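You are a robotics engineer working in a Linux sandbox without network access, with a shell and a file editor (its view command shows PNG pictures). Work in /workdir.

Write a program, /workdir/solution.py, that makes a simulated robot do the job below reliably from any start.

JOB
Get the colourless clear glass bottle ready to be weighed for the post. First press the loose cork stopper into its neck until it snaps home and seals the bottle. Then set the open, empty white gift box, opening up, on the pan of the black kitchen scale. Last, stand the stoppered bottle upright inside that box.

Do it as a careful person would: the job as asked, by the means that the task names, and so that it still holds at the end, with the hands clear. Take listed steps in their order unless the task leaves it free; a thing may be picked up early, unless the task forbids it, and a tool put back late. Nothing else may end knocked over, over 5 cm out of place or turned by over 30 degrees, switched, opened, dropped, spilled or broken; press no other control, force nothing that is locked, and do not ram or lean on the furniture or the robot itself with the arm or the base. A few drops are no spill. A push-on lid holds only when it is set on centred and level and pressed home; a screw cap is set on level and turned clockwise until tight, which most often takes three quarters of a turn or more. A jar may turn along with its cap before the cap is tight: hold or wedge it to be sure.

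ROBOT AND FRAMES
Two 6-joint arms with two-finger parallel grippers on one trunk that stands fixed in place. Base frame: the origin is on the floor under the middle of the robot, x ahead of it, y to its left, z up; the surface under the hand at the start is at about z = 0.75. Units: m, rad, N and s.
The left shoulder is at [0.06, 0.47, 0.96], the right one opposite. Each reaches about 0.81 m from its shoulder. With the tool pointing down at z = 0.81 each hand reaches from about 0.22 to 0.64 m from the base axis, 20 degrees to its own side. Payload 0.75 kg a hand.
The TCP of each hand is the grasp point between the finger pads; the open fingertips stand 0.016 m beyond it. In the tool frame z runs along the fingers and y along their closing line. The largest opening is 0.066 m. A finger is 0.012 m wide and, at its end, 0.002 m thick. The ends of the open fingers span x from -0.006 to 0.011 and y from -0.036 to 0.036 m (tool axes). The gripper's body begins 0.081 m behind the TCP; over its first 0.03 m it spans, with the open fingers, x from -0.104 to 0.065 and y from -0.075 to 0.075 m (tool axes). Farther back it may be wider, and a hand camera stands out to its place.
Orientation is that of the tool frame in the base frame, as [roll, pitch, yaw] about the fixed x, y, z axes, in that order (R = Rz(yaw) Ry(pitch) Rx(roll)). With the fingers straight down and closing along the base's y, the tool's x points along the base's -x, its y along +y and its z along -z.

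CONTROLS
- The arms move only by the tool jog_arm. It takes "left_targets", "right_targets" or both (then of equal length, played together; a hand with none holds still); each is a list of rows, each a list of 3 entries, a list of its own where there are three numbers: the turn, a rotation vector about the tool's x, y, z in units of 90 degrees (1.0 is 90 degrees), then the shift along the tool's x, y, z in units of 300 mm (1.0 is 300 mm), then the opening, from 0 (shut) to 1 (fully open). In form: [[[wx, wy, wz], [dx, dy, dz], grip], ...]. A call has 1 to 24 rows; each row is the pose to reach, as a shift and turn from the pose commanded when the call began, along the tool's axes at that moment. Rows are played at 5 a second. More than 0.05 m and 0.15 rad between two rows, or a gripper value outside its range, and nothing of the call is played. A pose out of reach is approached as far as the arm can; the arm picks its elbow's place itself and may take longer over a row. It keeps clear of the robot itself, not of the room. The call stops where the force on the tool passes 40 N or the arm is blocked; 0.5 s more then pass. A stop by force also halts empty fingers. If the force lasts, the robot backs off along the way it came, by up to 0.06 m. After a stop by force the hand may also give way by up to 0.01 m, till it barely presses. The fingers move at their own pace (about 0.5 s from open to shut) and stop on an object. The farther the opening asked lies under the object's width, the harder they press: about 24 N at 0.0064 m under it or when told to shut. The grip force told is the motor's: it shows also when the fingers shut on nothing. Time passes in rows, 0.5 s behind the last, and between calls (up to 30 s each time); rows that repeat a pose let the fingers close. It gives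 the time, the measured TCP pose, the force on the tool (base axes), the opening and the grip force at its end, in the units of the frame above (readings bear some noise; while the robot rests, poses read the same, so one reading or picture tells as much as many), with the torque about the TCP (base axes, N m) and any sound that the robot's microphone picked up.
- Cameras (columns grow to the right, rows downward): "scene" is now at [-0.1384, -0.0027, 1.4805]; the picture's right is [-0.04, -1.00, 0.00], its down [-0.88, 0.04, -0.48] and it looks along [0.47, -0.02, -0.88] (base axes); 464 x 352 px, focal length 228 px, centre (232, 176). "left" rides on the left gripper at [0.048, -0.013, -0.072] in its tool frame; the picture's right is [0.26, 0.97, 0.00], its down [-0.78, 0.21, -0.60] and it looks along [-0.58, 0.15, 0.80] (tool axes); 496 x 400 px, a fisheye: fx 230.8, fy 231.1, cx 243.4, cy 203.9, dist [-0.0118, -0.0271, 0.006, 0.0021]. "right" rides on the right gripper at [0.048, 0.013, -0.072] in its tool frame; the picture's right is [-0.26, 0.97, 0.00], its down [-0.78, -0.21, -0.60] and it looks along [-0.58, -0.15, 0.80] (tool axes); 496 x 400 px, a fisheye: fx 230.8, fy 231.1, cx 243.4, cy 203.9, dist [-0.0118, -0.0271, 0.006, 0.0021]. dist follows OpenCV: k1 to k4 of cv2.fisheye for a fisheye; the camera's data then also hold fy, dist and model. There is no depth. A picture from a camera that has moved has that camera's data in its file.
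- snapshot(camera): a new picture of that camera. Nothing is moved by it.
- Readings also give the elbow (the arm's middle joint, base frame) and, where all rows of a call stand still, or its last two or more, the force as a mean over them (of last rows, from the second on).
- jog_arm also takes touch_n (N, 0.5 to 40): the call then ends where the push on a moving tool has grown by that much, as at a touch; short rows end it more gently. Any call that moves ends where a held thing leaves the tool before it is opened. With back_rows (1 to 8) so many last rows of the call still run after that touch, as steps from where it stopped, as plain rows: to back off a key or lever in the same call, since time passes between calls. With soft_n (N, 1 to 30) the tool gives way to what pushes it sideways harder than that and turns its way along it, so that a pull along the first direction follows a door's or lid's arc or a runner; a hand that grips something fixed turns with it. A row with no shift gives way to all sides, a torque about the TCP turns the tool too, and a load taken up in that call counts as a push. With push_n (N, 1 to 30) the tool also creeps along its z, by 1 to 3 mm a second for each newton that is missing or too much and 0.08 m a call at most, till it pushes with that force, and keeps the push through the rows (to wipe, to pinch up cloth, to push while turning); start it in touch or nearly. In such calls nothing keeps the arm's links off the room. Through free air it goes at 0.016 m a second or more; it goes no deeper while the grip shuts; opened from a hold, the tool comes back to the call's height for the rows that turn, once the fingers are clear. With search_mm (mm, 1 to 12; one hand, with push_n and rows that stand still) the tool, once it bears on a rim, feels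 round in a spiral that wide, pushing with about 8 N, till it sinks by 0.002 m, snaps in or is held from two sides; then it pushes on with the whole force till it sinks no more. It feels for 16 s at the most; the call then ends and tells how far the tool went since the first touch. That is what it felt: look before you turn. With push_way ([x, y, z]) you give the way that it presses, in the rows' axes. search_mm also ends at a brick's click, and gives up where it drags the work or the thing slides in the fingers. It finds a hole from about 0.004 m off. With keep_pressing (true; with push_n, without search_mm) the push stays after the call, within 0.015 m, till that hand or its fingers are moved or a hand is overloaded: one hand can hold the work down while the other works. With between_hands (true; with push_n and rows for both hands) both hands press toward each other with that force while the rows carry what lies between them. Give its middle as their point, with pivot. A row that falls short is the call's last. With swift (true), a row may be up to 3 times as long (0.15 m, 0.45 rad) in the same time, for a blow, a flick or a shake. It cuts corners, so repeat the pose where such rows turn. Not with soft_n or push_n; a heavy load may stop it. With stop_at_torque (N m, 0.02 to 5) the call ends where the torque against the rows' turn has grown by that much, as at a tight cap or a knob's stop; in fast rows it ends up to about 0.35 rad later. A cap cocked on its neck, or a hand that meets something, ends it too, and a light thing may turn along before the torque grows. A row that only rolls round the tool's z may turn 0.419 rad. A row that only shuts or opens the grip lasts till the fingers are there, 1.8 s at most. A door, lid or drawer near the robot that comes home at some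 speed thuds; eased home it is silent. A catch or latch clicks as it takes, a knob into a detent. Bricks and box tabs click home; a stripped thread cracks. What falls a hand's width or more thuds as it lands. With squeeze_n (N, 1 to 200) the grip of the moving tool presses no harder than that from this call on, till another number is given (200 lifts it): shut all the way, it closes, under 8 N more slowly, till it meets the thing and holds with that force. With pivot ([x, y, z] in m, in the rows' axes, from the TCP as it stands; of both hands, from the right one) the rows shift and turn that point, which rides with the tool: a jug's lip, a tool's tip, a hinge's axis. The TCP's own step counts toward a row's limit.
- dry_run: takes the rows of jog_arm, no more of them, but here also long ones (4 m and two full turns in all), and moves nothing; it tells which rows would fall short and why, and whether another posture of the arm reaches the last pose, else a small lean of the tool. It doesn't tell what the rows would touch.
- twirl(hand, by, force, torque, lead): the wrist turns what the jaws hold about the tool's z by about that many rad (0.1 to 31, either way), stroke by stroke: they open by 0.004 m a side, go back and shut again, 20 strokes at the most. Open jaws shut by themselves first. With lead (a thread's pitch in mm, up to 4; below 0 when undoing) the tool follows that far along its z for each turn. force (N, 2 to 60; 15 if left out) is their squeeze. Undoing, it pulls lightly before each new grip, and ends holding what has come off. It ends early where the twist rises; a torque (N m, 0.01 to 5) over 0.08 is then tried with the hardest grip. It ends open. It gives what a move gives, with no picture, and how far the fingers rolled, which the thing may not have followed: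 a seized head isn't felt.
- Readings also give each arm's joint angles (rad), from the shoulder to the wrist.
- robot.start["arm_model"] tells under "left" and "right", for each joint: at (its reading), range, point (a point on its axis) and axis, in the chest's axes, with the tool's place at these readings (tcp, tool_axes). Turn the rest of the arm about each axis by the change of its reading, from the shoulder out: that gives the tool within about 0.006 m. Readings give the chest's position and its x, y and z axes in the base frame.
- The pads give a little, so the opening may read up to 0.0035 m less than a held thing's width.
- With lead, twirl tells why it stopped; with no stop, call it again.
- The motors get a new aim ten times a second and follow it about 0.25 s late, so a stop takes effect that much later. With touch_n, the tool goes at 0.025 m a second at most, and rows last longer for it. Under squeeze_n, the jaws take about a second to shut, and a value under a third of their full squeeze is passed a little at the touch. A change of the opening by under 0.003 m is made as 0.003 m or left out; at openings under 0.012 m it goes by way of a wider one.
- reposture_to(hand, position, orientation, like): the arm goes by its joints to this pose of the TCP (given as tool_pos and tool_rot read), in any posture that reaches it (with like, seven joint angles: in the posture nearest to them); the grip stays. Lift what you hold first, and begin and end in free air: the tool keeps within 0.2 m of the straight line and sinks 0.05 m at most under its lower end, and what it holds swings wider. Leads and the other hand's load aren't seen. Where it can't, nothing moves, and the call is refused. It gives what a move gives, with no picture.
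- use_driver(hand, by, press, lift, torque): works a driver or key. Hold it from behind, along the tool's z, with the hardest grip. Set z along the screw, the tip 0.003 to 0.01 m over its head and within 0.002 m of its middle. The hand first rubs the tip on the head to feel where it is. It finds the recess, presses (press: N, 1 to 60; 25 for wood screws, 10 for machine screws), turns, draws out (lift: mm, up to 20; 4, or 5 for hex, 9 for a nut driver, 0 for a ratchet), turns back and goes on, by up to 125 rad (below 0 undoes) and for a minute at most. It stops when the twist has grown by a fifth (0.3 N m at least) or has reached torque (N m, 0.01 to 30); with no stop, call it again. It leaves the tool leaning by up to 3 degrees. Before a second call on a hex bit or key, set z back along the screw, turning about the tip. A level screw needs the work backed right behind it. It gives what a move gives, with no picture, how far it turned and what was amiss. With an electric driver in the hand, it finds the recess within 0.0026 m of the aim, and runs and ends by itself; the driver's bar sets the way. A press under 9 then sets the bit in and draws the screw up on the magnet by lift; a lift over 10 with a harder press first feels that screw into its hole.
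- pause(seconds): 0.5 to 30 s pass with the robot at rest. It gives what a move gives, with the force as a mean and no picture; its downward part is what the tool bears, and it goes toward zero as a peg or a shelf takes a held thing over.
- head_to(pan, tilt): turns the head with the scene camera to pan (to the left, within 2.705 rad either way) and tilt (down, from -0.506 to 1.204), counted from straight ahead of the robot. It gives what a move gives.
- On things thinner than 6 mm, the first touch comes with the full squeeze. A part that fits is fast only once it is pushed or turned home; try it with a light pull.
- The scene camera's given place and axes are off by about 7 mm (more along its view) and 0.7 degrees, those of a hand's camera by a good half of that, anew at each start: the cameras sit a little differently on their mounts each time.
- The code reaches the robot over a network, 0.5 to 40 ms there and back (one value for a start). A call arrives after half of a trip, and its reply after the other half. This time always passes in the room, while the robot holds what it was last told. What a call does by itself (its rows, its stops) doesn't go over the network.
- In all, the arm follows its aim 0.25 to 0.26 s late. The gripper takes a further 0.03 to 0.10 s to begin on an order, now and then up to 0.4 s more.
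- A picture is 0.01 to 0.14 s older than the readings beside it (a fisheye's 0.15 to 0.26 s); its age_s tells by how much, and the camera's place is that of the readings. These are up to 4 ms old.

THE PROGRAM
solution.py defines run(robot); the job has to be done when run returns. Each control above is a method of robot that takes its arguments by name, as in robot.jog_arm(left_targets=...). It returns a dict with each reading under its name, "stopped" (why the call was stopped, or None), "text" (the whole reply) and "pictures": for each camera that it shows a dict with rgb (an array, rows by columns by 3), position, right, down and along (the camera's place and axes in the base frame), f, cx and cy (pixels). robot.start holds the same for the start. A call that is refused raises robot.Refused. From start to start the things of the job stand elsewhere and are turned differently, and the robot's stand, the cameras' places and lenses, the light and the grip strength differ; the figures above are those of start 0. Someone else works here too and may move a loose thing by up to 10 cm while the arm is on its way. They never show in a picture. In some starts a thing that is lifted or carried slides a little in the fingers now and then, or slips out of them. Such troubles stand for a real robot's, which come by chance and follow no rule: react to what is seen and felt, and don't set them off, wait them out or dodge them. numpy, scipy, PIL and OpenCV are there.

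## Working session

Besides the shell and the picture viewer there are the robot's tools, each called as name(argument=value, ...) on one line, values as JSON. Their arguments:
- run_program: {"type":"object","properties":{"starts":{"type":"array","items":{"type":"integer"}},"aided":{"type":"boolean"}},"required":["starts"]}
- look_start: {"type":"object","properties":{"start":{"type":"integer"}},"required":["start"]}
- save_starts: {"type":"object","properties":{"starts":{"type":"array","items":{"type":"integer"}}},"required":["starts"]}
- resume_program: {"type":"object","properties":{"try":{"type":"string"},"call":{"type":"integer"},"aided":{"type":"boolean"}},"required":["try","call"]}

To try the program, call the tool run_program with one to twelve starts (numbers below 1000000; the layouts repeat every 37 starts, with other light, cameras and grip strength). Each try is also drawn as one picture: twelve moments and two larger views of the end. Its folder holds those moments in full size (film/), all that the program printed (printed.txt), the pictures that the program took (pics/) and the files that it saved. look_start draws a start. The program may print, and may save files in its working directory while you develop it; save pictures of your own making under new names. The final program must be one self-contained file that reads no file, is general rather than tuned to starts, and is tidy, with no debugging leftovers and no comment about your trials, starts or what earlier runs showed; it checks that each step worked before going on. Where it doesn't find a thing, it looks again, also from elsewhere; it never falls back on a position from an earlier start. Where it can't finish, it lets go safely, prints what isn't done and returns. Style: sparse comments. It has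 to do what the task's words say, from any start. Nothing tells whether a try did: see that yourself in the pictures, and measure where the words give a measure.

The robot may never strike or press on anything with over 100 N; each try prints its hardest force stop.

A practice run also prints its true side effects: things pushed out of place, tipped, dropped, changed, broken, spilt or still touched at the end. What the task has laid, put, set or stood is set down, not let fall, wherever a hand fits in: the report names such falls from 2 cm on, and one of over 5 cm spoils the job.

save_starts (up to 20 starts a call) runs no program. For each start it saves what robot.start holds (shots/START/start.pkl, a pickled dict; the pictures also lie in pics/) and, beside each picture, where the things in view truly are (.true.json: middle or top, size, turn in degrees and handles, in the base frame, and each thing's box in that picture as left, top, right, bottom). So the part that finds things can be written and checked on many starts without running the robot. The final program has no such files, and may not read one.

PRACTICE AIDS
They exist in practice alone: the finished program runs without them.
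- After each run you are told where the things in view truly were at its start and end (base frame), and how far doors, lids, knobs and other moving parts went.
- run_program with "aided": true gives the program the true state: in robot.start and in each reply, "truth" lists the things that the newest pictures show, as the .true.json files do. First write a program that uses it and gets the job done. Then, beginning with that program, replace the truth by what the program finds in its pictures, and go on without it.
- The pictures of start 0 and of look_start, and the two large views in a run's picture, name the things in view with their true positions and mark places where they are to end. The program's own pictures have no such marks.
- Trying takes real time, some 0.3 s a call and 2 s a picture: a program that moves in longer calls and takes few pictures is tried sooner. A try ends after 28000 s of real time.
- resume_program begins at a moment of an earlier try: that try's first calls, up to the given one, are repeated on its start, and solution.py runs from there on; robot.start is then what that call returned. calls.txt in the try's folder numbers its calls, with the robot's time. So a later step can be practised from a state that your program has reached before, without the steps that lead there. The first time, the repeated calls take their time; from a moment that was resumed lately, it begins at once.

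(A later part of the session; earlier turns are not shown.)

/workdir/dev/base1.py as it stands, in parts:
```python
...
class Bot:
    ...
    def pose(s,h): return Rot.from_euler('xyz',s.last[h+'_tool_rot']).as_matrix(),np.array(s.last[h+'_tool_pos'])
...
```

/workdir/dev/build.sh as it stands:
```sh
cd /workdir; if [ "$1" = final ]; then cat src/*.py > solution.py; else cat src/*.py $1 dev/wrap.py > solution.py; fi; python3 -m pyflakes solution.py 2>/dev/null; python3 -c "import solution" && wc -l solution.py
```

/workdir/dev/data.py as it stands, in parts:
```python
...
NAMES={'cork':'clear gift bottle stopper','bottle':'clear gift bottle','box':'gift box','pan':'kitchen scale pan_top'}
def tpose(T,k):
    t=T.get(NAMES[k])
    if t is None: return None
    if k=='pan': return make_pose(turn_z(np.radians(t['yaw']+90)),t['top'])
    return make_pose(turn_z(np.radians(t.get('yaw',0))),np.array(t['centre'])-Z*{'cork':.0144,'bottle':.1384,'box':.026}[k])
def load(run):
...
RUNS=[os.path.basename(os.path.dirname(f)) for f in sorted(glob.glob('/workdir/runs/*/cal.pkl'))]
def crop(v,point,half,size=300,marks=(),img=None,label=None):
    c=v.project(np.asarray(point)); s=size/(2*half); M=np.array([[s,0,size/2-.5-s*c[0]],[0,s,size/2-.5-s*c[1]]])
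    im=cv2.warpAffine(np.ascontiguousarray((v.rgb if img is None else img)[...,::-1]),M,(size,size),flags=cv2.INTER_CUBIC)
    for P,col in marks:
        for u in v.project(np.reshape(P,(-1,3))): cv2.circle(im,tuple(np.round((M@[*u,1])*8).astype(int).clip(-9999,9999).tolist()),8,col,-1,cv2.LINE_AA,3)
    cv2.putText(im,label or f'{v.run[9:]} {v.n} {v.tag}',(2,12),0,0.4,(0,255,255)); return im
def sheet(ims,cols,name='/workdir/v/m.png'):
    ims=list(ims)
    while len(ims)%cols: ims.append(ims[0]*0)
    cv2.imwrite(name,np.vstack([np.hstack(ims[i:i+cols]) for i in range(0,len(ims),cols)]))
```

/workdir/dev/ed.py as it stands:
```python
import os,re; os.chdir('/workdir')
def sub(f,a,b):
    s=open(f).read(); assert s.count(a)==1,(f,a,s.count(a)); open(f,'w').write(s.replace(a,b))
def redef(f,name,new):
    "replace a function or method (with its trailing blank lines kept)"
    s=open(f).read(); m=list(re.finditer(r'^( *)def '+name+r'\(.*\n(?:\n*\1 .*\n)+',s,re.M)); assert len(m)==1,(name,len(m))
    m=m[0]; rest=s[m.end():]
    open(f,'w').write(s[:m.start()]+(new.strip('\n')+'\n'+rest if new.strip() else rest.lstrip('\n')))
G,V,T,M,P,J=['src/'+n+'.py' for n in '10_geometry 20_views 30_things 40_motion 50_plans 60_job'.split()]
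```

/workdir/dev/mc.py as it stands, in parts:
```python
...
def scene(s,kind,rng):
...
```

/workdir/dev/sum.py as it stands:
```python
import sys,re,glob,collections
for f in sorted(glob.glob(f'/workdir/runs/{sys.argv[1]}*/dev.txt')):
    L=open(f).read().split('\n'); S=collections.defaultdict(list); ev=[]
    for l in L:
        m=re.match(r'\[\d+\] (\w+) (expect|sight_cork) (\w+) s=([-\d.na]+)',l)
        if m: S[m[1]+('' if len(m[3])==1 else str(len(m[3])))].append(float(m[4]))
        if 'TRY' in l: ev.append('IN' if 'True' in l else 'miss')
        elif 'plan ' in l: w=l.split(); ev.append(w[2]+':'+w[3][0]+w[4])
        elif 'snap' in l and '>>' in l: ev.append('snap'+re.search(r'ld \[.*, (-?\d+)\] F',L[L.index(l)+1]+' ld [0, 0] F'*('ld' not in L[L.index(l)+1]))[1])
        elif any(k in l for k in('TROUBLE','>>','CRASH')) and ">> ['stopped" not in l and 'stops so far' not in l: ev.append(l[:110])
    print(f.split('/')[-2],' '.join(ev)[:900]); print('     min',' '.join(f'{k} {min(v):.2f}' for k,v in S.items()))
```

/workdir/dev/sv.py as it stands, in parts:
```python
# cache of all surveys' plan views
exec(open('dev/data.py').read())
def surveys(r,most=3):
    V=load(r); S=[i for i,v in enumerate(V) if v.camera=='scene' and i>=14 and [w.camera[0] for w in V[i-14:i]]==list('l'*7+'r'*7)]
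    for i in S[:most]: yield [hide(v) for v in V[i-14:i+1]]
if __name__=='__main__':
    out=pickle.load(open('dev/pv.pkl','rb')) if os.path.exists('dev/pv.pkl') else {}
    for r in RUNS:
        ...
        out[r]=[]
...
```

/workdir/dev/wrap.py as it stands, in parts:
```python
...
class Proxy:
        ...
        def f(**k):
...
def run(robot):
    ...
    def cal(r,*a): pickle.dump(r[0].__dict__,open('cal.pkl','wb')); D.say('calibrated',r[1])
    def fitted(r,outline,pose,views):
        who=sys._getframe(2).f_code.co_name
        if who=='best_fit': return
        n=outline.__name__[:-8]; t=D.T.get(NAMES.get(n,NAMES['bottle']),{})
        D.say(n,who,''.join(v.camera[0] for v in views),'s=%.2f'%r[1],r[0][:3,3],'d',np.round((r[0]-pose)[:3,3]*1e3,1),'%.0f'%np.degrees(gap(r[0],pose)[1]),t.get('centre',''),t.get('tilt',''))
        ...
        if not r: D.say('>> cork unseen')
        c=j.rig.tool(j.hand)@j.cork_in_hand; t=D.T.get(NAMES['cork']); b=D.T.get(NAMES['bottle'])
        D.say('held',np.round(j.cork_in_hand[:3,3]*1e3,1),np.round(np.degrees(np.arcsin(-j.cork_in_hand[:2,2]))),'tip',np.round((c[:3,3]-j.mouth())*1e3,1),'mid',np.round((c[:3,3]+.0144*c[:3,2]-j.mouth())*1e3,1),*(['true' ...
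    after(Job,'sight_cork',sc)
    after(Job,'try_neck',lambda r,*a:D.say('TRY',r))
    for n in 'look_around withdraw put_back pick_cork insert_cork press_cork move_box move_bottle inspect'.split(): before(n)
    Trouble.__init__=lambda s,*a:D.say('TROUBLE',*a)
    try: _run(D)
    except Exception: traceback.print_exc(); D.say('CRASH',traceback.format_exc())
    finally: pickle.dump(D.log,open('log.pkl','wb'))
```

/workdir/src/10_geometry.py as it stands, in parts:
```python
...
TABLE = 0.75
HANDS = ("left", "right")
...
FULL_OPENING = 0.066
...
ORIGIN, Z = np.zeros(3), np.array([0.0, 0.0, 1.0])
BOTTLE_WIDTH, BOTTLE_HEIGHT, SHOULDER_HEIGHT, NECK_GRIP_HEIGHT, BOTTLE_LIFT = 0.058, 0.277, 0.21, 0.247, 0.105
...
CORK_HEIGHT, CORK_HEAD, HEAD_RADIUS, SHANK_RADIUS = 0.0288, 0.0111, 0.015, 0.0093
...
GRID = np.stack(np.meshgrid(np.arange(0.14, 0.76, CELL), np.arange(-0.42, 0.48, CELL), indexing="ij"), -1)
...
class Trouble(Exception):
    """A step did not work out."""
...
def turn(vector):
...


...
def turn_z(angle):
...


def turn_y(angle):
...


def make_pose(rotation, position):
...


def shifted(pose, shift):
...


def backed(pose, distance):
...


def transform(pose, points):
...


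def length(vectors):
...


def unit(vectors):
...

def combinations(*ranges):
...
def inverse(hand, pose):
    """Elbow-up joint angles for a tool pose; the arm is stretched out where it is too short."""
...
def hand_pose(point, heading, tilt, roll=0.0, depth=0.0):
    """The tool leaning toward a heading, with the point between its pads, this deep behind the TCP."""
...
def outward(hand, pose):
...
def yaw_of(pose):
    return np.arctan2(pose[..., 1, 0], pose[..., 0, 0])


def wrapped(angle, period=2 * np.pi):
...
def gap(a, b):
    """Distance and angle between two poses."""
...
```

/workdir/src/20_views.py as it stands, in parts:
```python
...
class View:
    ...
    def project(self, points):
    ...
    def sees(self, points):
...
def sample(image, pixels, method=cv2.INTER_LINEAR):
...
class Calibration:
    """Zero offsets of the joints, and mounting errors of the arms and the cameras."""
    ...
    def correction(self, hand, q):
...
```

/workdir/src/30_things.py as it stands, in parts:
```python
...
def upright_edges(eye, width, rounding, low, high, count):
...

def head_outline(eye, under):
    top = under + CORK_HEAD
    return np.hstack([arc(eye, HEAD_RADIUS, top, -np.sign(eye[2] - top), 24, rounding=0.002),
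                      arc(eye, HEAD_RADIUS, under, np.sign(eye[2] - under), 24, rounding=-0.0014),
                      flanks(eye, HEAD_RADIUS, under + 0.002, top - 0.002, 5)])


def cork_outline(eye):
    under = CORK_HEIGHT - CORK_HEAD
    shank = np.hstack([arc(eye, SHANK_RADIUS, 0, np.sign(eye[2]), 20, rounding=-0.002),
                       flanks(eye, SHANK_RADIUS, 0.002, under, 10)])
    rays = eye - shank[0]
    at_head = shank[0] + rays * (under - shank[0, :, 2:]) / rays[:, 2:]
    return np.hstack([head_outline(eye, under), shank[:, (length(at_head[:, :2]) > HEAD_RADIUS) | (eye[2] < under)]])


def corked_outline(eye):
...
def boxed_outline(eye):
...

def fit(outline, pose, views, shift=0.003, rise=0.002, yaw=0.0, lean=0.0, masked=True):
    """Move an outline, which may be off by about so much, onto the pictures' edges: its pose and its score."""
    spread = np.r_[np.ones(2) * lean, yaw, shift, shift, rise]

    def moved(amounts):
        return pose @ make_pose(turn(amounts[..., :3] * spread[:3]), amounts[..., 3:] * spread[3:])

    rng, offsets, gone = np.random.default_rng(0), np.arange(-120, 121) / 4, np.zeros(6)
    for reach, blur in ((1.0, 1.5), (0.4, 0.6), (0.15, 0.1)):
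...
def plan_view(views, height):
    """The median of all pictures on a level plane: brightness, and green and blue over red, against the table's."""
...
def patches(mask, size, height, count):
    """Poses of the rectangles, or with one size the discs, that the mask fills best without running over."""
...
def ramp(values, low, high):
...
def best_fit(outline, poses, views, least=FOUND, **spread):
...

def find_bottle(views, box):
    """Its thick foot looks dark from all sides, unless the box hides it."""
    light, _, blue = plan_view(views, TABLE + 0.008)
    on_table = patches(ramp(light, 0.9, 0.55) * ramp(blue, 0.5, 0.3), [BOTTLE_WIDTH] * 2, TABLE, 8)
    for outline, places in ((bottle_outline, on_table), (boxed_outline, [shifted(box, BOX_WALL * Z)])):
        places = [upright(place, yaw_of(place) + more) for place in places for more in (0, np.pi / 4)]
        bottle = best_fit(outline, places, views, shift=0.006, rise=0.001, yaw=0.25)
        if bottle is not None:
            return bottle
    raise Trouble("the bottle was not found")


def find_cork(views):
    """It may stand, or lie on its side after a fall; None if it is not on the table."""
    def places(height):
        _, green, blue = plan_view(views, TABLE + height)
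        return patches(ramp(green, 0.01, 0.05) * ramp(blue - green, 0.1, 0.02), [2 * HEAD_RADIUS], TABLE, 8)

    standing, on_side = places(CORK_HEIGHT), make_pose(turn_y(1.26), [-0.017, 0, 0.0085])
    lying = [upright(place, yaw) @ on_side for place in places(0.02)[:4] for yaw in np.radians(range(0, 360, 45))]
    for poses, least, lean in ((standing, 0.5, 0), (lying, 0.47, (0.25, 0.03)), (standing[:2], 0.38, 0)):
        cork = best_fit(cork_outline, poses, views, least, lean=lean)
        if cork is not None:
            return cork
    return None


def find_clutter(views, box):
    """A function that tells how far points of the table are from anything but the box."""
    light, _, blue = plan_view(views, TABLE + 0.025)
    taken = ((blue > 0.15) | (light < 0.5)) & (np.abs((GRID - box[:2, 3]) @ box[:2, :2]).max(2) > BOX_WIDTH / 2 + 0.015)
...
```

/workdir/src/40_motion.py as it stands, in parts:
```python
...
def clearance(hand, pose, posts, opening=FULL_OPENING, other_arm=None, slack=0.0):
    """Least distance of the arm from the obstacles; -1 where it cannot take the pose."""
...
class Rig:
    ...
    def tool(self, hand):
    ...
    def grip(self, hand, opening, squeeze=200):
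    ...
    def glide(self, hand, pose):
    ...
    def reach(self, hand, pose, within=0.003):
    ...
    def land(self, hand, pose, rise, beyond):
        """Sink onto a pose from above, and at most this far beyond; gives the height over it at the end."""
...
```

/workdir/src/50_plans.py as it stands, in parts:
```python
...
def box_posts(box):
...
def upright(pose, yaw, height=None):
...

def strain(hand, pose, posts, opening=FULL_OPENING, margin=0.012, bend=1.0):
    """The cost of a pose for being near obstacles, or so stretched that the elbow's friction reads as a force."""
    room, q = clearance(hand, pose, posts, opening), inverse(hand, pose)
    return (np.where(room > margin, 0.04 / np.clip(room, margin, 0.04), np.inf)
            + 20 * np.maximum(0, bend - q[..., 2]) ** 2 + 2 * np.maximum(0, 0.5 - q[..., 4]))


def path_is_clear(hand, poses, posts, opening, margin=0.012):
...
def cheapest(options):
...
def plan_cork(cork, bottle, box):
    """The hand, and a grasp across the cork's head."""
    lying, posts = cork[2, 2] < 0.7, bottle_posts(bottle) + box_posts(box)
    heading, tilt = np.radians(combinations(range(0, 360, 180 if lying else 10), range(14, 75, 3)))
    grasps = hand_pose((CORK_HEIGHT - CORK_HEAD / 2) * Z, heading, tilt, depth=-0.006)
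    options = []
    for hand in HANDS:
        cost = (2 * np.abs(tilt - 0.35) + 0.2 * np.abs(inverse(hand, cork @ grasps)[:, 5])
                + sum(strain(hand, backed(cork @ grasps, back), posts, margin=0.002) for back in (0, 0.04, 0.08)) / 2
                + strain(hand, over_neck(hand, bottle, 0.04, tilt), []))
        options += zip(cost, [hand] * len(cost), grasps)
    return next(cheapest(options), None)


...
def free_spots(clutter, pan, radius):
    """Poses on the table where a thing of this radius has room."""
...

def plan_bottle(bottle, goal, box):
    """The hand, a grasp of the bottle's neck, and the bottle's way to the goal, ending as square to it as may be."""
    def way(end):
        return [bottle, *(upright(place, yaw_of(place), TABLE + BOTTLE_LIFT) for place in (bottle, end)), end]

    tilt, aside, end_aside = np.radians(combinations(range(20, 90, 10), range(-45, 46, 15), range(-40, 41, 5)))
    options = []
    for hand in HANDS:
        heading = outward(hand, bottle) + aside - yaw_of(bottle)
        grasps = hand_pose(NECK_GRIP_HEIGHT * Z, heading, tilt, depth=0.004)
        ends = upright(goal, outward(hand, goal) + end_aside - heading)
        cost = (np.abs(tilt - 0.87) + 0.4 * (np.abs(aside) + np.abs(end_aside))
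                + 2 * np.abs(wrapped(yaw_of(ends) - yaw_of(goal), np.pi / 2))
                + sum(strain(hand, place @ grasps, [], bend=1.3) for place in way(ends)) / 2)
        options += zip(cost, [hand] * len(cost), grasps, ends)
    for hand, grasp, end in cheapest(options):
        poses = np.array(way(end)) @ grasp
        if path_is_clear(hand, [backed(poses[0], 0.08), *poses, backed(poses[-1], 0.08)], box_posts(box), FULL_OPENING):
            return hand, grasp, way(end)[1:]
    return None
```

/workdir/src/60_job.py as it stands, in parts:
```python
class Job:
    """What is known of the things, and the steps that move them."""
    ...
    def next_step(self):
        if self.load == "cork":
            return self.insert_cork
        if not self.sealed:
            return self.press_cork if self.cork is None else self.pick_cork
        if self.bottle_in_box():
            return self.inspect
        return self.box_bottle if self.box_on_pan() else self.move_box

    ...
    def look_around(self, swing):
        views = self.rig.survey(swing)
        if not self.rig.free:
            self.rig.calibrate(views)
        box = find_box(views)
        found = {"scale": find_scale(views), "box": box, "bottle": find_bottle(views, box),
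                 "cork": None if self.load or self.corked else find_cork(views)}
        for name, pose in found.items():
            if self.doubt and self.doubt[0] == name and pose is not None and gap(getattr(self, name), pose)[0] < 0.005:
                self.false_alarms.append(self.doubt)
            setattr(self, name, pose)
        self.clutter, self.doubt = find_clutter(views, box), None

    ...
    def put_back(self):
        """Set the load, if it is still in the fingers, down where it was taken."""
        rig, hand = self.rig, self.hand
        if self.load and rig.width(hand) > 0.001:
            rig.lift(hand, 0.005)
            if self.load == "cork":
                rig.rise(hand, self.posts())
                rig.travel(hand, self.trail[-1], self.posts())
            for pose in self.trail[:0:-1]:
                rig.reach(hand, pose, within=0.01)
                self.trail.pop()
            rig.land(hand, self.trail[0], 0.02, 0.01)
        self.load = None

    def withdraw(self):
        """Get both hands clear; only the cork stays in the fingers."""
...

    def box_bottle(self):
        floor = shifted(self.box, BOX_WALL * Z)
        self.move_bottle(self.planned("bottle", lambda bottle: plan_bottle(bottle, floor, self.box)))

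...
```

View /workdir/v/m.png

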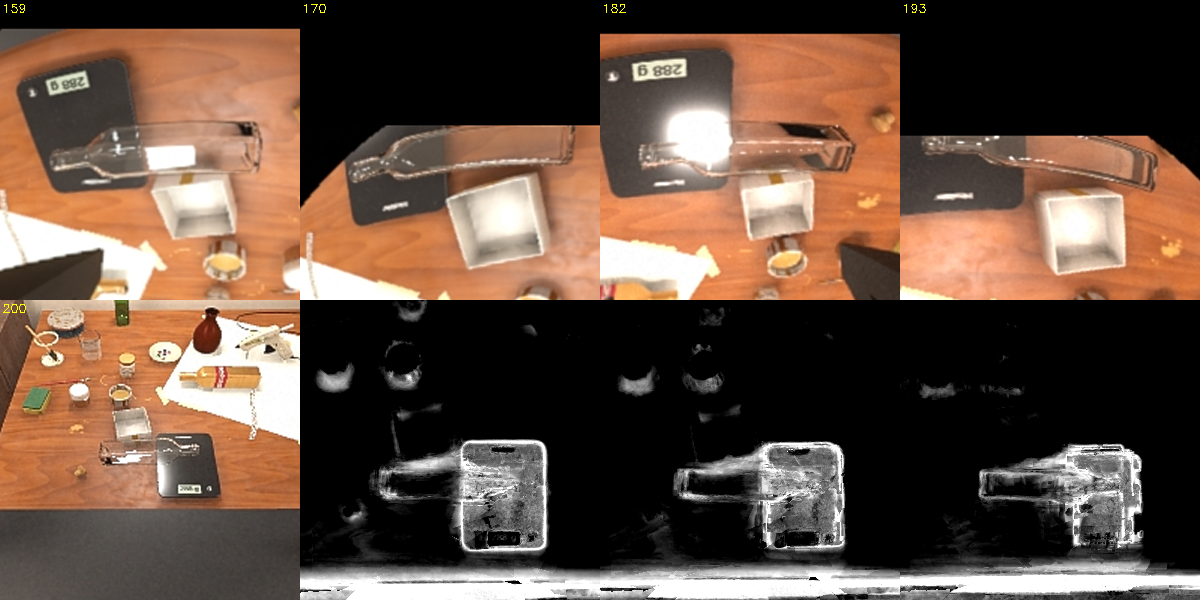

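```bash
cd /workdir && cat > dev/bg.py <<'E'
# bottle grasps: TCP relative to true bottle (along heading, across, height), width, force, later slide
exec(open('dev/data.py').read()); import ast
for r in RUNS:
    if r<sys.argv[1] or r[:3]=='010': continue
    L=pickle.load(open(f'runs/{r}/log.pkl','rb')); cal=Calibration(); cal.__dict__=pickle.load(open(f'runs/{r}/cal.pkl','rb')); on=False; off=None
    for l in open(f'runs/{r}/dev.txt'):
        w=l.split()
        if len(w)<3: continue
        if w[1]=='==': on=w[2]=='move_bottle'
        if w[1:3]==['found','bottle'] and off is None: a=[np.array(ast.literal_eval(x)) for x in re.findall(r'\[[-\d., e]+,[-\d., e]+\]',l)]; off=(a[0]-a[1])*[1,1,0]
        if on and w[1]=='grip' and float(w[-1])<.04:
            i=int(w[0][1:-1]); h={'l':'left','r':'right'}[w[2]]; out=[]
            for k in range(i,i+9):
                o=L[k][2]
                if L[k][0]!='jog_arm': break
                P=make_pose(Rotation.from_euler('xyz',o[h+'_tool_rot']).as_matrix(),o[h+'_tool_pos']); P=cal.correction(h,inverse(h,P))@P
                t=[t for t in o['truth'] if t['name']==NAMES['bottle'] and 'centre' in t]
                if t: out.append(((P[:3,3]-t[0]['centre']-off+.1384*Z)@turn_z(np.arctan2(P[1,2],P[0,2]))*1e3,o[h+'_gripper_width'],o['clock']-L[i][2]['clock'],P[2,3],o['stopped']))
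                if o['stopped']: break
            print(r,out[0][0],out[0][1],L[i][2][h+'_gripper_force'],'->%.0f'%out[-1][0][2],out[-1][1],*(['t%.1f dz %.3f'%(out[-1][2],out[-1][3]-out[0][3]),out[-1][4][:30]] if out[-1][4] else []))
E
python3 dev/bg.py 009
```

```text
009_start3 [  7.3   0.6 246. ] 0.0302 29.1 ->254 0.0291
011_start19 [  5.8   0.5 248.4] 0.029 25.3 ->329 0.0 t4.7 dz 0.080 stopped in row 7 (left hand): 
011_start19 [  4.5   0.2 246. ] 0.0295 25.1 ->247 0.0295
012_start0 [  5.4  -0.9 246.3] 0.0302 23.9 ->246 0.0302
012_start10 [  7.5   1.2 247.1] 0.0296 24.3 ->247 0.0296
012_start15 [  2.5   1.  246.5] 0.031 28.0 ->257 0.0315
012_start25 [  4.5  -0.6 245.8] 0.0318 29.9 ->246 0.0318
012_start29 [  8.1  -0.1 245.2] 0.029 31.1 ->254 0.0284
012_start36 [  3.4   1.4 248.4] 0.0312 20.2 ->249 0.0312
012_start4 [  2.1   0.5 245.6] 0.0315 33.2 ->256 0.0312
012_start6 [  5.9   0.4 246.3] 0.0304 20.8 ->248 0.0302
013_start25 [  5.   -0.4 244.6] 0.0282 30.5 ->246 0.0282
013_start5 [  3.7   0.4 244.4] 0.0313 24.7 ->245 0.0313
014_start14 [  4.   -0.8 246.3] 0.0292 32.9 ->247 0.0292
014_start22 [  8.3  -0.6 249. ] 0.027 22.7 ->257 0.0274
014_start6 [  6.2  -0.6 247.5] 0.0294 20.9 ->249 0.0294
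015_start34 [  8.4   1.  247.6] 0.0277 33.3 ->250 0.0277
015_start9 [ 13.2   0.  245.9] 0.029 34.4 ->433 0.0 t3.8 dz 0.092 stopped in row 7 (left hand): 
```

```bash
cd /workdir
python3 - <<'E'
exec(open('dev/ed.py').read())
sub(T,"def fit(outline,",'''def fallen_outline(eye):
    """The corked bottle, seen from a frame at its mouth."""
    eye = eye + BOTTLE_HEIGHT * Z
    points, along = np.hstack([boxed_outline(eye), upright_edges(eye, BOTTLE_WIDTH, 0.005, 0.005, 0.07, 10)])
    return np.stack([points - BOTTLE_HEIGHT * Z, along])


def fit(outline,''')
sub(T,'''            return bottle
    raise Trouble("the bottle was not found")
''','''            return bottle
    return find_fallen_bottle(views)


def cork_coloured(views, height, size):
    _, green, blue = plan_view(views, TABLE + height)
    return patches(ramp(green, 0.01, 0.05) * ramp(blue - green, 0.1, 0.02), [size], TABLE, 8)


def find_fallen_bottle(views):
    """It is sought round its cork, lying flat or propped on something; its x points down."""
    mouths = [shifted(upright(place, yaw), height * Z) @ make_pose(turn_y(np.pi / 2 - (height - 0.029) / 0.27), ORIGIN)
              for height in (0.03, 0.06, 0.09, 0.12) for place in cork_coloured(views, height + 0.005, 0.02)[:4]
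              for yaw in np.radians(range(0, 360, 15))]
    spread = {"shift": 0.007, "rise": 0.004, "lean": (0.08, 0.03)}
    rough = sorted((fit(fallen_outline, mouth, views[1::3], **spread) for mouth in mouths), key=lambda found: -np.nan_to_num(found[1]))
    mouth = best_fit(fallen_outline, [pose for pose, _ in rough[:30]], views, yaw=0.1, **spread)
    if mouth is None:
        raise Trouble("the bottle was not found")
    x, y, z = mouth[:3, 2]
    return backed(make_pose(turn_z(np.arctan2(y, x)) @ turn_y(np.arccos(z)), mouth[:3, 3]), BOTTLE_HEIGHT)
''')
redef(T,'find_cork','''
def find_cork(views):
    """It may stand, or lie on its side after a fall; None if it is not on the table."""
    standing, on_side = cork_coloured(views, CORK_HEIGHT, 0.03), make_pose(turn_y(1.26), [-0.017, 0, 0.0085])
    lying = [upright(place, yaw) @ on_side
             for place in cork_coloured(views, 0.02, 0.03)[:4] for yaw in np.radians(range(0, 360, 45))]
    for poses, least, lean in ((standing, 0.5, 0), (lying, 0.47, (0.25, 0.03)), (standing[:2], 0.38, 0)):
        cork = best_fit(cork_outline, poses, views, least, lean=lean)
        if cork is not None:
            return cork
    return None
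''')
sub(P,"def plan_bottle(",'''def erected(bottle):
    """The poses of the bottle as it is stood up over the edge of its foot; only one if it stands."""
    lean, edge = np.arccos(min(1.0, bottle[2, 2])), np.array([BOTTLE_WIDTH / 2, 0, 0])
    turns = turn_y(np.linspace(0, -lean, 1 + int(lean / 0.25)))
    return bottle @ make_pose(turns, edge - turns @ edge)


def plan_bottle(''')
sub(P,"        return [bottle, *(upright(place, yaw_of(place), TABLE + BOTTLE_LIFT) for place in (bottle, end)), end]\n",
"        rising = erected(bottle)\n        return [*rising, *(upright(place, yaw_of(place), TABLE + BOTTLE_LIFT) for place in (rising[-1], end)), end]\n")
sub(P,"heading = outward(hand, bottle) + aside - yaw_of(bottle)","heading = 0 * aside if lies(bottle) else outward(hand, bottle) + aside - yaw_of(bottle)")
sub(P,"def strain(","def lies(pose):\n    return pose[2, 2] < 0.7\n\n\ndef strain(")
sub(P,"    lying, posts = cork[2, 2] < 0.7, bottle_posts","    posts = bottle_posts")
sub(P,"180 if lying else","180 if lies(cork) else")
sub(J,"""        if self.load == "cork":
            return self.insert_cork
""","""        if self.load == "cork":
            return self.insert_cork
        if lies(self.bottle):
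            return self.raise_bottle
""")
sub(J,"    def box_bottle(self):",'''    def raise_bottle(self):
        spots = free_spots(self.clutter, self.pan(), 0.05)
        cost = np.where(gap(spots, self.box)[0] > 0.14, gap(spots, self.bottle)[0] + gap(spots, self.pan())[0], np.inf)
        plans = (plan_bottle(self.bottle, spot, self.box) for spot, in itertools.islice(cheapest(zip(cost, spots)), 20))
        plan = next(filter(None, plans), None)
        if plan is None:
            raise Trouble("neither hand can stand the bottle up")
        self.move_bottle(plan)

    def box_bottle(self):''')
sub('dev/wrap.py',"if who=='best_fit': return","if who in('best_fit','<genexpr>'): return")
open('dev/hook_topple.py','w').write('''

_carry, _dropped = Job.carry, []
def carry(self, pose):
    rig, hand = self.rig, self.hand
    if self.load == "bottle" and not _dropped:
        _dropped.append(1)
        grasp = np.linalg.inv(shifted(self.bottle, 0.005 * Z)) @ rig.tool(hand)
        rng = np.random.default_rng(int(grasp[2, 3] * 1e7))
        for _ in range(200):
            way = turn_z(rng.uniform(0, 6.3))
            end = self.bottle[:3, 3] + 0.33 * way[:, 0]
            goal = make_pose(turn(0.42 * way[:, 1]) @ self.bottle[:3, :3], self.bottle[:3, 3] + 0.018 * Z) @ grasp
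            if 0.17 < end[0] < 0.54 and clearance(hand, goal, []) > 0.01 and length(np.linspace(self.bottle[:2, 3], end[:2], 9) - self.box[:2, 3]).min() > 0.12:
                break
        rig.reach(hand, goal, 0.006)
        rig.grip(hand, 0.066)
        rig.glide(hand, shifted(backed(goal, 0.05), 0.05 * Z))
        rig.grip(hand, 0.0)
        raise Trouble("hook toppled it")
    return _carry(self, pose)
Job.carry = carry
_look = Job.look_around
def look(self, swing):
    _dropped.extend(_dropped[:1])
    assert len(_dropped) < 5
    _look(self, swing)
Job.look_around = look
''')
E
sh dev/build.sh dev/hook_topple.py; cat > dev/mc4.py <<'E'
from mc import *
exec(open('src/60_job.py').read())
class J(Job):
    def __init__(s): pass
    def pan(s): return s.P
    def move_bottle(s,plan): s.moved=plan
rng=np.random.default_rng(1); tm=0
for a in range(0,360,30):
    o=[]
    for s in range(0,33,3):
        j=J(); B,X,j.P,C=scene(s,'cork',rng).values(); j.box=j.P; j.clutter=lambda p:0.58-p[:,0]
        j.bottle=upright(B,np.radians(a))@make_pose(turn_y(np.pi/2),[.03,0,.029]); m=backed(j.bottle,-.29)[:3,3]; t=time.time()
        if not .17<m[0]<.6 or length(np.linspace(B[:2,3],m[:2],9)-j.P[:2,3]).min()<.09: o.append('.'); continue
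        try: j.raise_bottle(); o.append(j.moved[0][0]+'%.0f'%np.degrees(np.arccos(-j.moved[1][2,2])))
        except Trouble: o.append('X')
        tm=max(tm,time.time()-t)
    print(a,*o,flush=True)
print(tm)
E
OMP_NUM_THREADS=1 timeout 560 python3 dev/mc4.py
```

```text
1440 solution.py
0 X . . . . X . . . X X
30 l80 X . . l80 l60 . X . l60 l60
60 X X l60 X X X X X X X X
90 X X X X X X X X X X X
120 . . X X . . . . X . .
150 . . . . . . . . . . .
180 . . . . . . . . . . .
210 . . . . . . . . . . .
240 . . X X . . . . X . .
270 . . . . . X . . . . X
300 . . X X . . . . . . .
330 X X . . X . . X . X X
2.7868385314941406
```

```bash
cd /workdir && python3 - <<'E'
exec(open('dev/ed.py').read())
sub(G,"np.arctan2(pose[..., 1, 0], pose[..., 0, 0])","np.arctan2(-pose[..., 0, 1], pose[..., 1, 1])")
redef(P,'erected','''
def bottle_way(bottle, spin, end):
    """The bottle's poses from its place to the end; if it lies, it is first stood up over its foot, with this spin."""
    way, edge = [bottle], np.array([BOTTLE_WIDTH / 2, 0, 0])
    for share in np.arange(1, 7) / 6 if lies(bottle) else ():
        rotation = turn_z(spin * share ** 2) @ bottle[:3, :3] @ turn_y(-share * np.arccos(bottle[2, 2]))
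        way.append(make_pose(rotation, transform(bottle, edge)[0] - rotation @ edge + 0.01 * share * Z))
    return way + [upright(place, yaw_of(place), TABLE + BOTTLE_LIFT) for place in (way[-1], end)] + [end]
''')
redef(P,'plan_bottle','''
def plan_bottle(bottle, goal, box):
    """The hand, a grasp of the bottle's neck, and the bottle's way to the goal, ending as square to it as may be."""
    tilt, aside, end_aside = np.radians(combinations(range(20, 90, 10), range(-60, 61, 15), range(-40, 41, 5)))
    options = []
    for hand in HANDS:
        facing = wrapped(outward(hand, bottle) + aside - yaw_of(bottle))
        spins = facing * lies(bottle)
        grasps = hand_pose(NECK_GRIP_HEIGHT * Z, facing - spins, tilt, depth=0.004)
        ends = upright(goal, outward(hand, goal) + end_aside - facing + spins)
        cost = (np.abs(tilt - 0.87) + 0.4 * (np.abs(aside) + np.abs(end_aside)) + 0.5 * np.abs(spins)
                + 2 * np.abs(wrapped(yaw_of(ends) - yaw_of(goal), np.pi / 2))
                + 2 * np.mean([strain(hand, place @ grasps, [], bend=1.3) for place in bottle_way(bottle, spins, ends)], 0))
        options += zip(cost, [hand] * len(cost), grasps, spins, ends)
    for hand, grasp, spin, end in cheapest(options):
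        way = bottle_way(bottle, spin, end)
        poses = np.array(way) @ grasp
        if path_is_clear(hand, [backed(poses[0], 0.08), *poses, backed(poses[-1], 0.08)], box_posts(box), FULL_OPENING):
            return hand, grasp, way[1:]
    return None
''')
E
sh dev/build.sh dev/hook_topple.py; OMP_NUM_THREADS=1 timeout 560 python3 dev/mc4.py
```

```text
1440 solution.py
0 X . . . . X . . . X X
30 l80 X . . l80 l60 . X . l60 l50
60 l50 l50 l50 l50 l50 l50 l80 l50 l50 l50 l50
90 l50 l50 l50 l50 l50 X l60 l50 l50 X X
120 . . X X . . . . X . .
150 . . . . . . . . . . .
180 . . . . . . . . . . .
210 . . . . . . . . . . .
240 . . X X . . . . X . .
270 . . . . . X . . . . X
300 . . X X . . . . . . .
330 X X . . X . . X . X X
3.580016613006592
```

```bash
cd /workdir && sh dev/build.sh dev/hook_topple.py
```

```text
1440 solution.py
```

run_program(starts=[7,13,16], aided=true)

```text
start 7: the program ran to its end; ended at 544 s after 354 calls; force stops 0; side effects: clear bottle tipped; picture: runs/016_start7/film.png
truly, at the start (base frame, m): clear gift bottle middle [0.403, 0.152, 0.888], turned 168.0 degrees; gift box middle [0.432, 0.023, 0.776], turned 176.0 degrees; kitchen scale pan top [0.368, -0.13, 0.768], turned -90.0 degrees; gift box top [0.432, 0.023, 0.754], turned 176.0 degrees; clear gift bottle stopper middle [0.32, 0.17, 0.764], turned -90.0 degrees; kitchen scale tare button middle [0.264, -0.185, 0.769], slid to -0.0 (shut 0.0, open 0.002); kitchen scale middle [0.35, -0.13, 0.759], turned -90.0 degrees
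truly, at the end (base frame, m): clear gift bottle middle [0.431, 0.338, 0.779], turned 170.0 degrees; gift box middle [0.37, -0.129, 0.794], turned 180.0 degrees; kitchen scale pan top [0.368, -0.13, 0.768], turned -90.0 degrees; gift box top [0.37, -0.129, 0.772], turned 180.0 degrees; clear gift bottle stopper middle [0.455, 0.473, 0.779], turned 170.0 degrees; silver rhinestone strip middle [0.552, -0.37, 0.751], its own corners [[0.446, -0.333, 0.751], [0.442, -0.348, 0.751], [0.661, -0.399, 0.751], [0.665, -0.384, 0.751]], 100% lying open; sponge middle [0.6, 0.35, 0.766]; kitchen scale tare button middle [0.264, -0.185, 0.769], slid to -0.0 (shut 0.0, open 0.002); dial middle [0.61, 0.205, 0.798], turned to 0.0 degrees (shut 0.0, open 355.0); kitchen scale middle [0.35, -0.13, 0.759], turned -90.0 degrees; kitchen timer middle [0.61, 0.205, 0.767], turned -80.0 degrees
truly, parts that move: kitchen scale tare button slides from 0 (shut) to 2 (open) mm: -0 at the start, -0 to -0 on the way, -0 at the end; dial turns from 0 (shut) to 355 (open) degrees: 0 at the start, 0 to 0 on the way, 0 at the end
Looking again: hook toppled it.
Looking again: neither hand can stand the bottle up.
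Looking again: neither hand can stand the bottle up.
Looking again: neither hand can stand the bottle up.
Traceback (most recent call last):
  File "solution.py", line 1438, in run
    try: _run(D)
         ~~~~^^^
  File "solution.py", line 1351, in run
    job.work()
    ~~~~~~~~^^
  File "solution.py", line 1329, in work
    self.look_around(swing)
    ~~~~~~~~~~~~~~~~^^^^^^^
  File "solution.py", line 1414, in g
    D.say('==',name,round(D.log[-1][2].get('clock',0))); return f(*a,**k)
                                                                ~^^^^^^^^
  File "solution.py", line 1382, in look
    assert len(_dropped) < 5
           ^^^^^^^^^^^^^^^^^
AssertionError

start 13: the program ran to its end; ended at 542 s after 359 calls; force stops 0; side effects: clear bottle tipped; picture: runs/016_start13/film.png
truly, at the start (base frame, m): clear gift bottle middle [0.311, 0.052, 0.888], turned 81.0 degrees; gift box middle [0.441, 0.106, 0.776], turned -120.0 degrees; kitchen scale pan top [0.368, -0.13, 0.768], turned -90.0 degrees; gift box top [0.441, 0.106, 0.754], turned -120.0 degrees; clear gift bottle stopper middle [0.32, 0.17, 0.764], turned -90.0 degrees; kitchen scale tare button middle [0.264, -0.185, 0.769], slid to -0.0 (shut 0.0, open 0.002); kitchen scale middle [0.35, -0.13, 0.759], turned -90.0 degrees
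truly, at the end (base frame, m): clear gift bottle middle [0.36, 0.252, 0.779], turned -172.0 degrees; gift box middle [0.368, -0.127, 0.794], turned -91.0 degrees; kitchen scale pan top [0.368, -0.13, 0.768], turned -90.0 degrees; gift box top [0.368, -0.127, 0.772], turned -91.0 degrees; clear gift bottle stopper middle [0.341, 0.387, 0.779], turned 8.0 degrees; silver rhinestone strip middle [0.552, -0.37, 0.751], its own corners [[0.446, -0.333, 0.751], [0.442, -0.348, 0.751], [0.661, -0.399, 0.751], [0.665, -0.384, 0.751]], 100% lying open; sponge middle [0.6, 0.35, 0.766]; kitchen scale tare button middle [0.264, -0.185, 0.769], slid to -0.0 (shut 0.0, open 0.002); dial middle [0.61, 0.205, 0.798], turned to 0.0 degrees (shut 0.0, open 355.0); kitchen scale middle [0.35, -0.13, 0.759], turned -90.0 degrees; kitchen timer middle [0.61, 0.205, 0.767], turned -80.0 degrees
truly, parts that move: kitchen scale tare button slides from 0 (shut) to 2 (open) mm: -0 at the start, -0 to -0 on the way, -0 at the end; dial turns from 0 (shut) to 355 (open) degrees: 0 at the start, 0 to 0 on the way, 0 at the end
Looking again: hook toppled it.
Looking again: neither hand can stand the bottle up.
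Looking again: neither hand can stand the bottle up.
Looking again: neither hand can stand the bottle up.
Traceback (most recent call last):
  File "solution.py", line 1438, in run
    try: _run(D)
         ~~~~^^^
  File "solution.py", line 1351, in run
    job.work()
    ~~~~~~~~^^
  File "solution.py", line 1329, in work
    self.look_around(swing)
    ~~~~~~~~~~~~~~~~^^^^^^^
  File "solution.py", line 1414, in g
    D.say('==',name,round(D.log[-1][2].get('clock',0))); return f(*a,**k)
                                                                ~^^^^^^^^
  File "solution.py", line 1382, in look
    assert len(_dropped) < 5
           ^^^^^^^^^^^^^^^^^
AssertionError

start 16: the program ran to its end; ended at 598 s after 378 calls; force stops 0; side effects: clear bottle tipped; picture: runs/016_start16/film.png
truly, at the start (base frame, m): clear gift bottle middle [0.265, 0.031, 0.888], turned 118.0 degrees; gift box middle [0.529, 0.004, 0.776], turned 136.0 degrees; kitchen scale pan top [0.418, -0.18, 0.768], turned -90.0 degrees; gift box top [0.529, 0.004, 0.754], turned 136.0 degrees; clear gift bottle stopper middle [0.37, 0.12, 0.764], turned -90.0 degrees; kitchen scale tare button middle [0.314, -0.235, 0.769], slid to -0.0 (shut 0.0, open 0.002); kitchen scale middle [0.4, -0.18, 0.759], turned -90.0 degrees
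truly, at the end (base frame, m): clear gift bottle middle [0.304, 0.174, 0.779], turned -71.0 degrees; gift box middle [0.418, -0.18, 0.794], turned -180.0 degrees; kitchen scale pan top [0.418, -0.18, 0.768], turned -90.0 degrees; gift box top [0.418, -0.18, 0.772], turned -180.0 degrees; clear gift bottle stopper middle [0.26, 0.303, 0.779], turned 19.0 degrees; kitchen scale tare button middle [0.314, -0.235, 0.769], slid to -0.0 (shut 0.0, open 0.002); kitchen scale middle [0.4, -0.18, 0.759], turned -90.0 degrees; silver rhinestone strip middle [0.602, -0.42, 0.751], its own corners [[0.496, -0.383, 0.751], [0.492, -0.398, 0.751], [0.711, -0.449, 0.751], [0.715, -0.434, 0.751]], 100% lying open
truly, parts that move: kitchen scale tare button slides from 0 (shut) to 2 (open) mm: -0 at the start, -0 to -0 on the way, -0 at the end; dial turns from 0 (shut) to 355 (open) degrees: 0 at the start, 0 to 0 on the way, 0 at the end
Looking again: hook toppled it.
Looking again: the bottle is not where it was.
Looking again: the bottle is not where it was.
Looking again: the bottle is not where it was.
Traceback (most recent call last):
  File "solution.py", line 1438, in run
    try: _run(D)
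         ~~~~^^^
  File "solution.py", line 1351, in run
    job.work()
    ~~~~~~~~^^
  File "solution.py", line 1329, in work
    self.look_around(swing)
    ~~~~~~~~~~~~~~~~^^^^^^^
  File "solution.py", line 1414, in g
    D.say('==',name,round(D.log[-1][2].get('clock',0))); return f(*a,**k)
                                                                ~^^^^^^^^
  File "solution.py", line 1382, in look
    assert len(_dropped) < 5
           ^^^^^^^^^^^^^^^^^
AssertionError
```

```bash
cd /workdir && sed -i 's/except Exception: traceback.print_exc(); /except Exception as e: print("CRASH",repr(e)); /' dev/wrap.py; python3 dev/sum.py 016 | cut -c1-110; for s in 7 13 16; do sed -n '/toppled/,$p' runs/016_start$s/dev.txt | grep -E "found bottle|plan|expect" | head -4 | cut -c1-130; done; cat > dev/t1.py <<'E'
from sv import *
ims=[]
for s in (7,13,16):
    W=list(surveys(f'016_start{s}',2))[1]; c=np.array(W[-1].T[NAMES['cork']]['centre']); m=np.array(W[-1].T[NAMES['bottle']]['centre']); z=unit(c-m)
    B=make_pose(turn_z(np.arctan2(z[1],z[0]))@turn_y(np.pi/2),m-.1384*z); head=c+.009*z
    print(s,[round(length((p[:3,3]-head)[:2])*1e3) for p in cork_coloured(W,.035,.02)],'fallen %.2f'%fit(fallen_outline,backed(B,-.277),W,lean=.02)[1],'seen',[int(v.sees(head[None])[0]) for v in W])
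    try: F=find_fallen_bottle(W); print(np.round(gap(F,B),3))
    except Trouble as e: print(e)
E
python3 dev/t1.py
```

```text
016_start13 cork:l20 IN press:l10 snap-32 box:r40 bottle:r50 [204] >> ['heard: thud'] None [206] TROUBLE hook 
     min cork 0.97 bottle2 0.54 neck 0.66 corked 0.67 box 1.26 box3 0.88 scale3 0.83
016_start16 cork:l20 IN press:l10 snap-26 box:r30 bottle:r40 [206] TROUBLE hook toppled it bottle:l80 [262] TR
     min cork 0.84 bottle2 0.68 neck 0.77 corked 0.16 box 0.98 box3 0.95 scale3 1.02
016_start7 cork:l38 IN press:l5 snap-26 box:r30 bottle:l80 [200] >> ['heard: thud'] None [201] TROUBLE hook to
     min cork 0.82 bottle2 0.70 neck 0.88 corked 0.46 box 1.05 box3 0.67 scale3 0.77
[253] found bottle [0.6327, -0.2022, 0.7518] 71 [0.431, 0.338, 0.779]
[301] found bottle [0.1566, 0.6002, 0.8074] 91 [0.431, 0.338, 0.779]
[351] found bottle [0.2072, -0.0199, 0.7453] 81 [0.431, 0.338, 0.779]
[258] found bottle [0.6362, -0.1925, 0.7436] 65 [0.36, 0.252, 0.779]
[306] found bottle [0.5773, -0.0941, 0.7219] 84 [0.36, 0.252, 0.779]
[356] found bottle [0.2064, -0.3118, 0.7596] 91 [0.36, 0.252, 0.779]
[258] found bottle [0.3549, 0.0473, 0.779] 90 [0.304, 0.174, 0.779]
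[258] plan bottle left 80
[262] corked expect l s=0.17 [0.3513, 0.0464, 0.7813] d [-3.6, -0.9, 2.4] 0 [0.304, 0.174, 0.779] 90
[313] found bottle [0.3544, 0.0493, 0.7792] 90 [0.304, 0.174, 0.779]
7 [625, 715, 293, 363, 706, 556, 701, 552] fallen 0.68 seen [0, 1, 1, 0, 1, 0, 0, 1, 1, 0, 1, 1, 1, 1, 1]
[0.5 2.6]
13 [525, 424, 509, 611, 609, 492, 426, 744] fallen 0.66 seen [0, 1, 1, 0, 0, 0, 0, 1, 1, 0, 1, 1, 1, 0, 1]
[0.8 0.7]
16 [468, 475, 9, 578, 17, 790, 132, 288] fallen 0.65 seen [0, 1, 1, 0, 0, 0, 0, 1, 1, 0, 1, 0, 1, 0, 1]
[0. 0.]
```

```bash
cd /workdir && python3 - <<'E'
exec(open('dev/ed.py').read())
redef(T,'fallen_outline','''
def fallen_outline(eye):
    return np.hstack([boxed_outline(eye), upright_edges(eye, BOTTLE_WIDTH, 0.005, 0.005, 0.07, 10)])
''')
redef(T,'find_fallen_bottle','''
def find_fallen_bottle(views, stood):
    """It lies flat or propped on something, with its foot near where it stood; its x points down."""
    def rough(place):
        pose, score = fit(fallen_outline, place, views[::2], shift=0.012, lean=(0.08, 0.05))
        return -np.nan_to_num(score), pose

    places = [upright(stood, yaw, TABLE) @ make_pose(turn_y(lean), [0.03, 0, BOTTLE_WIDTH / 2])
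              for yaw in np.radians(range(0, 360, 6)) for lean in np.radians([90, 82, 72])]
    places = [backed(pose, slide) for pose, in itertools.islice(cheapest(map(rough, places)), 8)
              for slide in np.arange(-0.08, 0.081, 0.02)]
    bottle = best_fit(fallen_outline, places, views, 0.54, shift=0.004, rise=0.007, yaw=0.1, lean=0.02)
    if bottle is None:
        raise Trouble("the bottle was not found")
    x, y, z = bottle[:3, 2]
    return make_pose(turn_z(np.arctan2(y, x)) @ turn_y(np.arccos(z)), bottle[:3, 3])
''')
sub(T,"def find_bottle(views, box):","def find_bottle(views, box, stood):")
sub(T,"    return find_fallen_bottle(views)\n",'''    if stood is None:
        raise Trouble("the bottle was not found")
    return find_fallen_bottle(views, stood)
''')
sub(J,"find_bottle(views, box),","find_bottle(views, box, self.bottle),")
sub(J,"""            rig.land(hand, self.trail[0], 0.02, 0.01)
""","""            rig.land(hand, self.trail[0], 0.02, 0.01)
        elif self.load == "bottle":
            self.bottle = upright(rig.tool(hand), 0.0, TABLE)
""")
sub('dev/wrap.py',"'<genexpr>'","'rough'")
E
cat > dev/t1.py <<'E'
from sv import *
ims=[]
for s in (7,13,16):
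    S=list(surveys(f'016_start{s}',3)); W=S[1]; c=np.array(W[-1].T[NAMES['cork']]['centre']); m=np.array(W[-1].T[NAMES['bottle']]['centre']); z=unit(c-m)
    B=make_pose(turn_z(np.arctan2(z[1],z[0]))@turn_y(np.pi/2),m-.1384*z)
    for W in S[1:]:
        t=time.time()
        try: F=find_fallen_bottle(W,tpose(S[0][-1].T,'bottle')); print(s,(backed(F,-.25)-backed(B,-.25))[:3,3]@B[:3,:3]*1e3,'%.2f t%.0f'%(fit(fallen_outline,F,W)[1],time.time()-t))
        except Trouble as e: print(e)
v=[v for v in load('016_start16') if v.n==262][0]; eye=(np.linalg.inv(F)@v.pose)[:3,3]; print(eye*1e3,[round(float(fit(f,F,[v])[1]),2) for f in (corked_outline,boxed_outline,fallen_outline,bottle_outline)])
ims=[crop(v,backed(F,-.27)[:3,3],h,400,[(transform(F,f(eye)[0]),(0,255,0))]) for h,f in ((50,corked_outline),(170,fallen_outline))]
n=[int(l.split()[0][1:-1]) for l in open('runs/016_start7/dev.txt') if 'corked expect' in l and 's=0.46' in l][0]
v=[v for v in load('016_start7') if v.n==n][0]; F=fit(corked_outline,tpose(v.T,'bottle'),[v])[0]; eye=(np.linalg.inv(F)@v.pose)[:3,3]; print(eye*1e3,[round(float(fit(f,F,[v])[1]),2) for f in (corked_outline,boxed_outline,fallen_outline,bottle_outline)])
sheet(ims+[crop(v,backed(F,-.27)[:3,3],80,400,[(transform(F,corked_outline(eye)[0]),(0,255,0))])],3)
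E
python3 dev/t1.py
```

```text
7 [-0.5 -7.5  3.3] 0.72 t76
7 [ 0.1 -7.5  3.5] 0.74 t71
the bottle was not found
the bottle was not found
16 [  33.9  204.8 -578.5] 0.58 t66
16 [  31.8  205.5 -578.5] 0.63 t62
[-191.6   32.  -350.1] [nan, nan, nan, nan]
[  52.6 -140.9  250.6] [0.58, 0.64, 0.64, 0.47]
```

View /workdir/v/m.png

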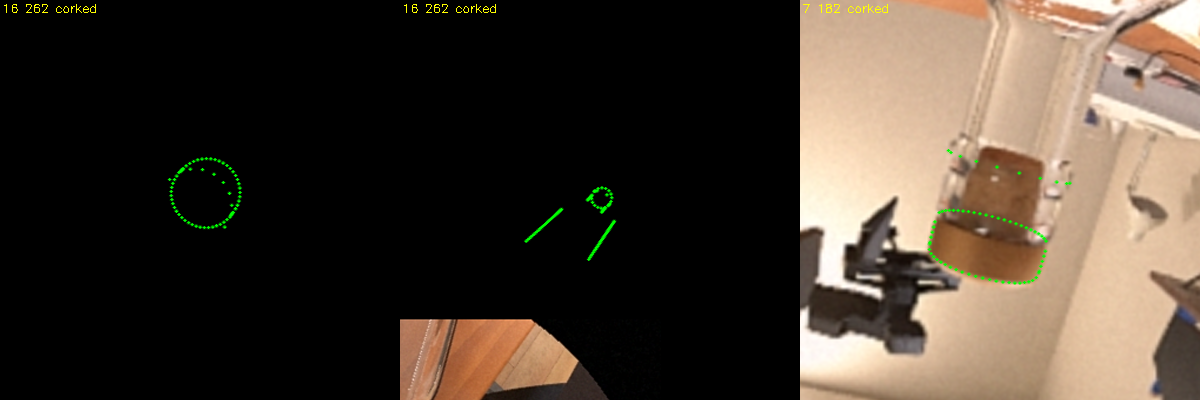

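```bash
cd /workdir; python3 - <<'E'
exec(open('dev/ed.py').read())
sub(T,"def head_outline(eye, under):","def head_outline(eye, under, lower_side=1):")
sub(T,"under, np.sign(eye[2] - under), 24","under, lower_side, 24")
sub(T,"    return np.hstack([head_outline(eye, under), shank[:, (length(at_head[:, :2]) > HEAD_RADIUS) | (eye[2] < under)]])",
"    seen = (length(at_head[:, :2]) > HEAD_RADIUS) | (eye[2] < under)\n    return np.hstack([head_outline(eye, under, np.sign(eye[2] - under)), shank[:, seen]])")
E
cat > dev/t1.py <<'E'
from sv import *
ims=[]
def busy(views,height):
    points = np.dstack([GRID, np.full(GRID.shape[:2], height)])
    layers=[np.where(v.sees(points),sample(cv2.GaussianBlur(length(np.dstack(v.gradients)),None,1.5),v.project(points)),np.nan) for v in views]
    return np.nan_to_num(np.nanmedian(layers,0))
for r in ('016_start7','016_start13','016_start16','015_start9'):
    W=list(surveys(r,3))[2]; m=np.array(W[-1].T[NAMES['bottle']]['centre'])
    b=busy(W,TABLE+.035); k=cv2.morphologyEx(np.float32(ramp(b,.3,.6)),cv2.MORPH_CLOSE,cv2.getStructuringElement(cv2.MORPH_ELLIPSE,(21,21)))
    for mask in (ramp(b,.3,.6),k): print(r,[round(length((p[:3,3]-m)[:2])*1e3) for p in patches(mask,[.21,.066],TABLE,8)])
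    ims.append(np.uint8(np.dstack([np.clip(b,0,1)]*3)*255)[:280,150:][::-1,::-1])
sheet(ims,4)
E
python3 dev/t1.py 2>&1 | grep -v -i warn | grep -v nanmed
```

```text
016_start7 [791, 224, 742, 241, 703, 264, 259, 600]
016_start7 [600, 481, 689, 664, 514, 581, 627, 566]
016_start13 [619, 658, 310, 580, 176, 620, 549, 160]
016_start13 [428, 453, 548, 601, 610, 566, 536, 483]
016_start16 [584, 545, 678, 505, 648, 596, 676, 630]
016_start16 [597, 627, 465, 489, 594, 622, 545, 594]
015_start9 [359, 394, 430, 324, 364, 305, 396, 343]
015_start9 [343, 378, 345, 211, 208, 312, 362, 351]
```

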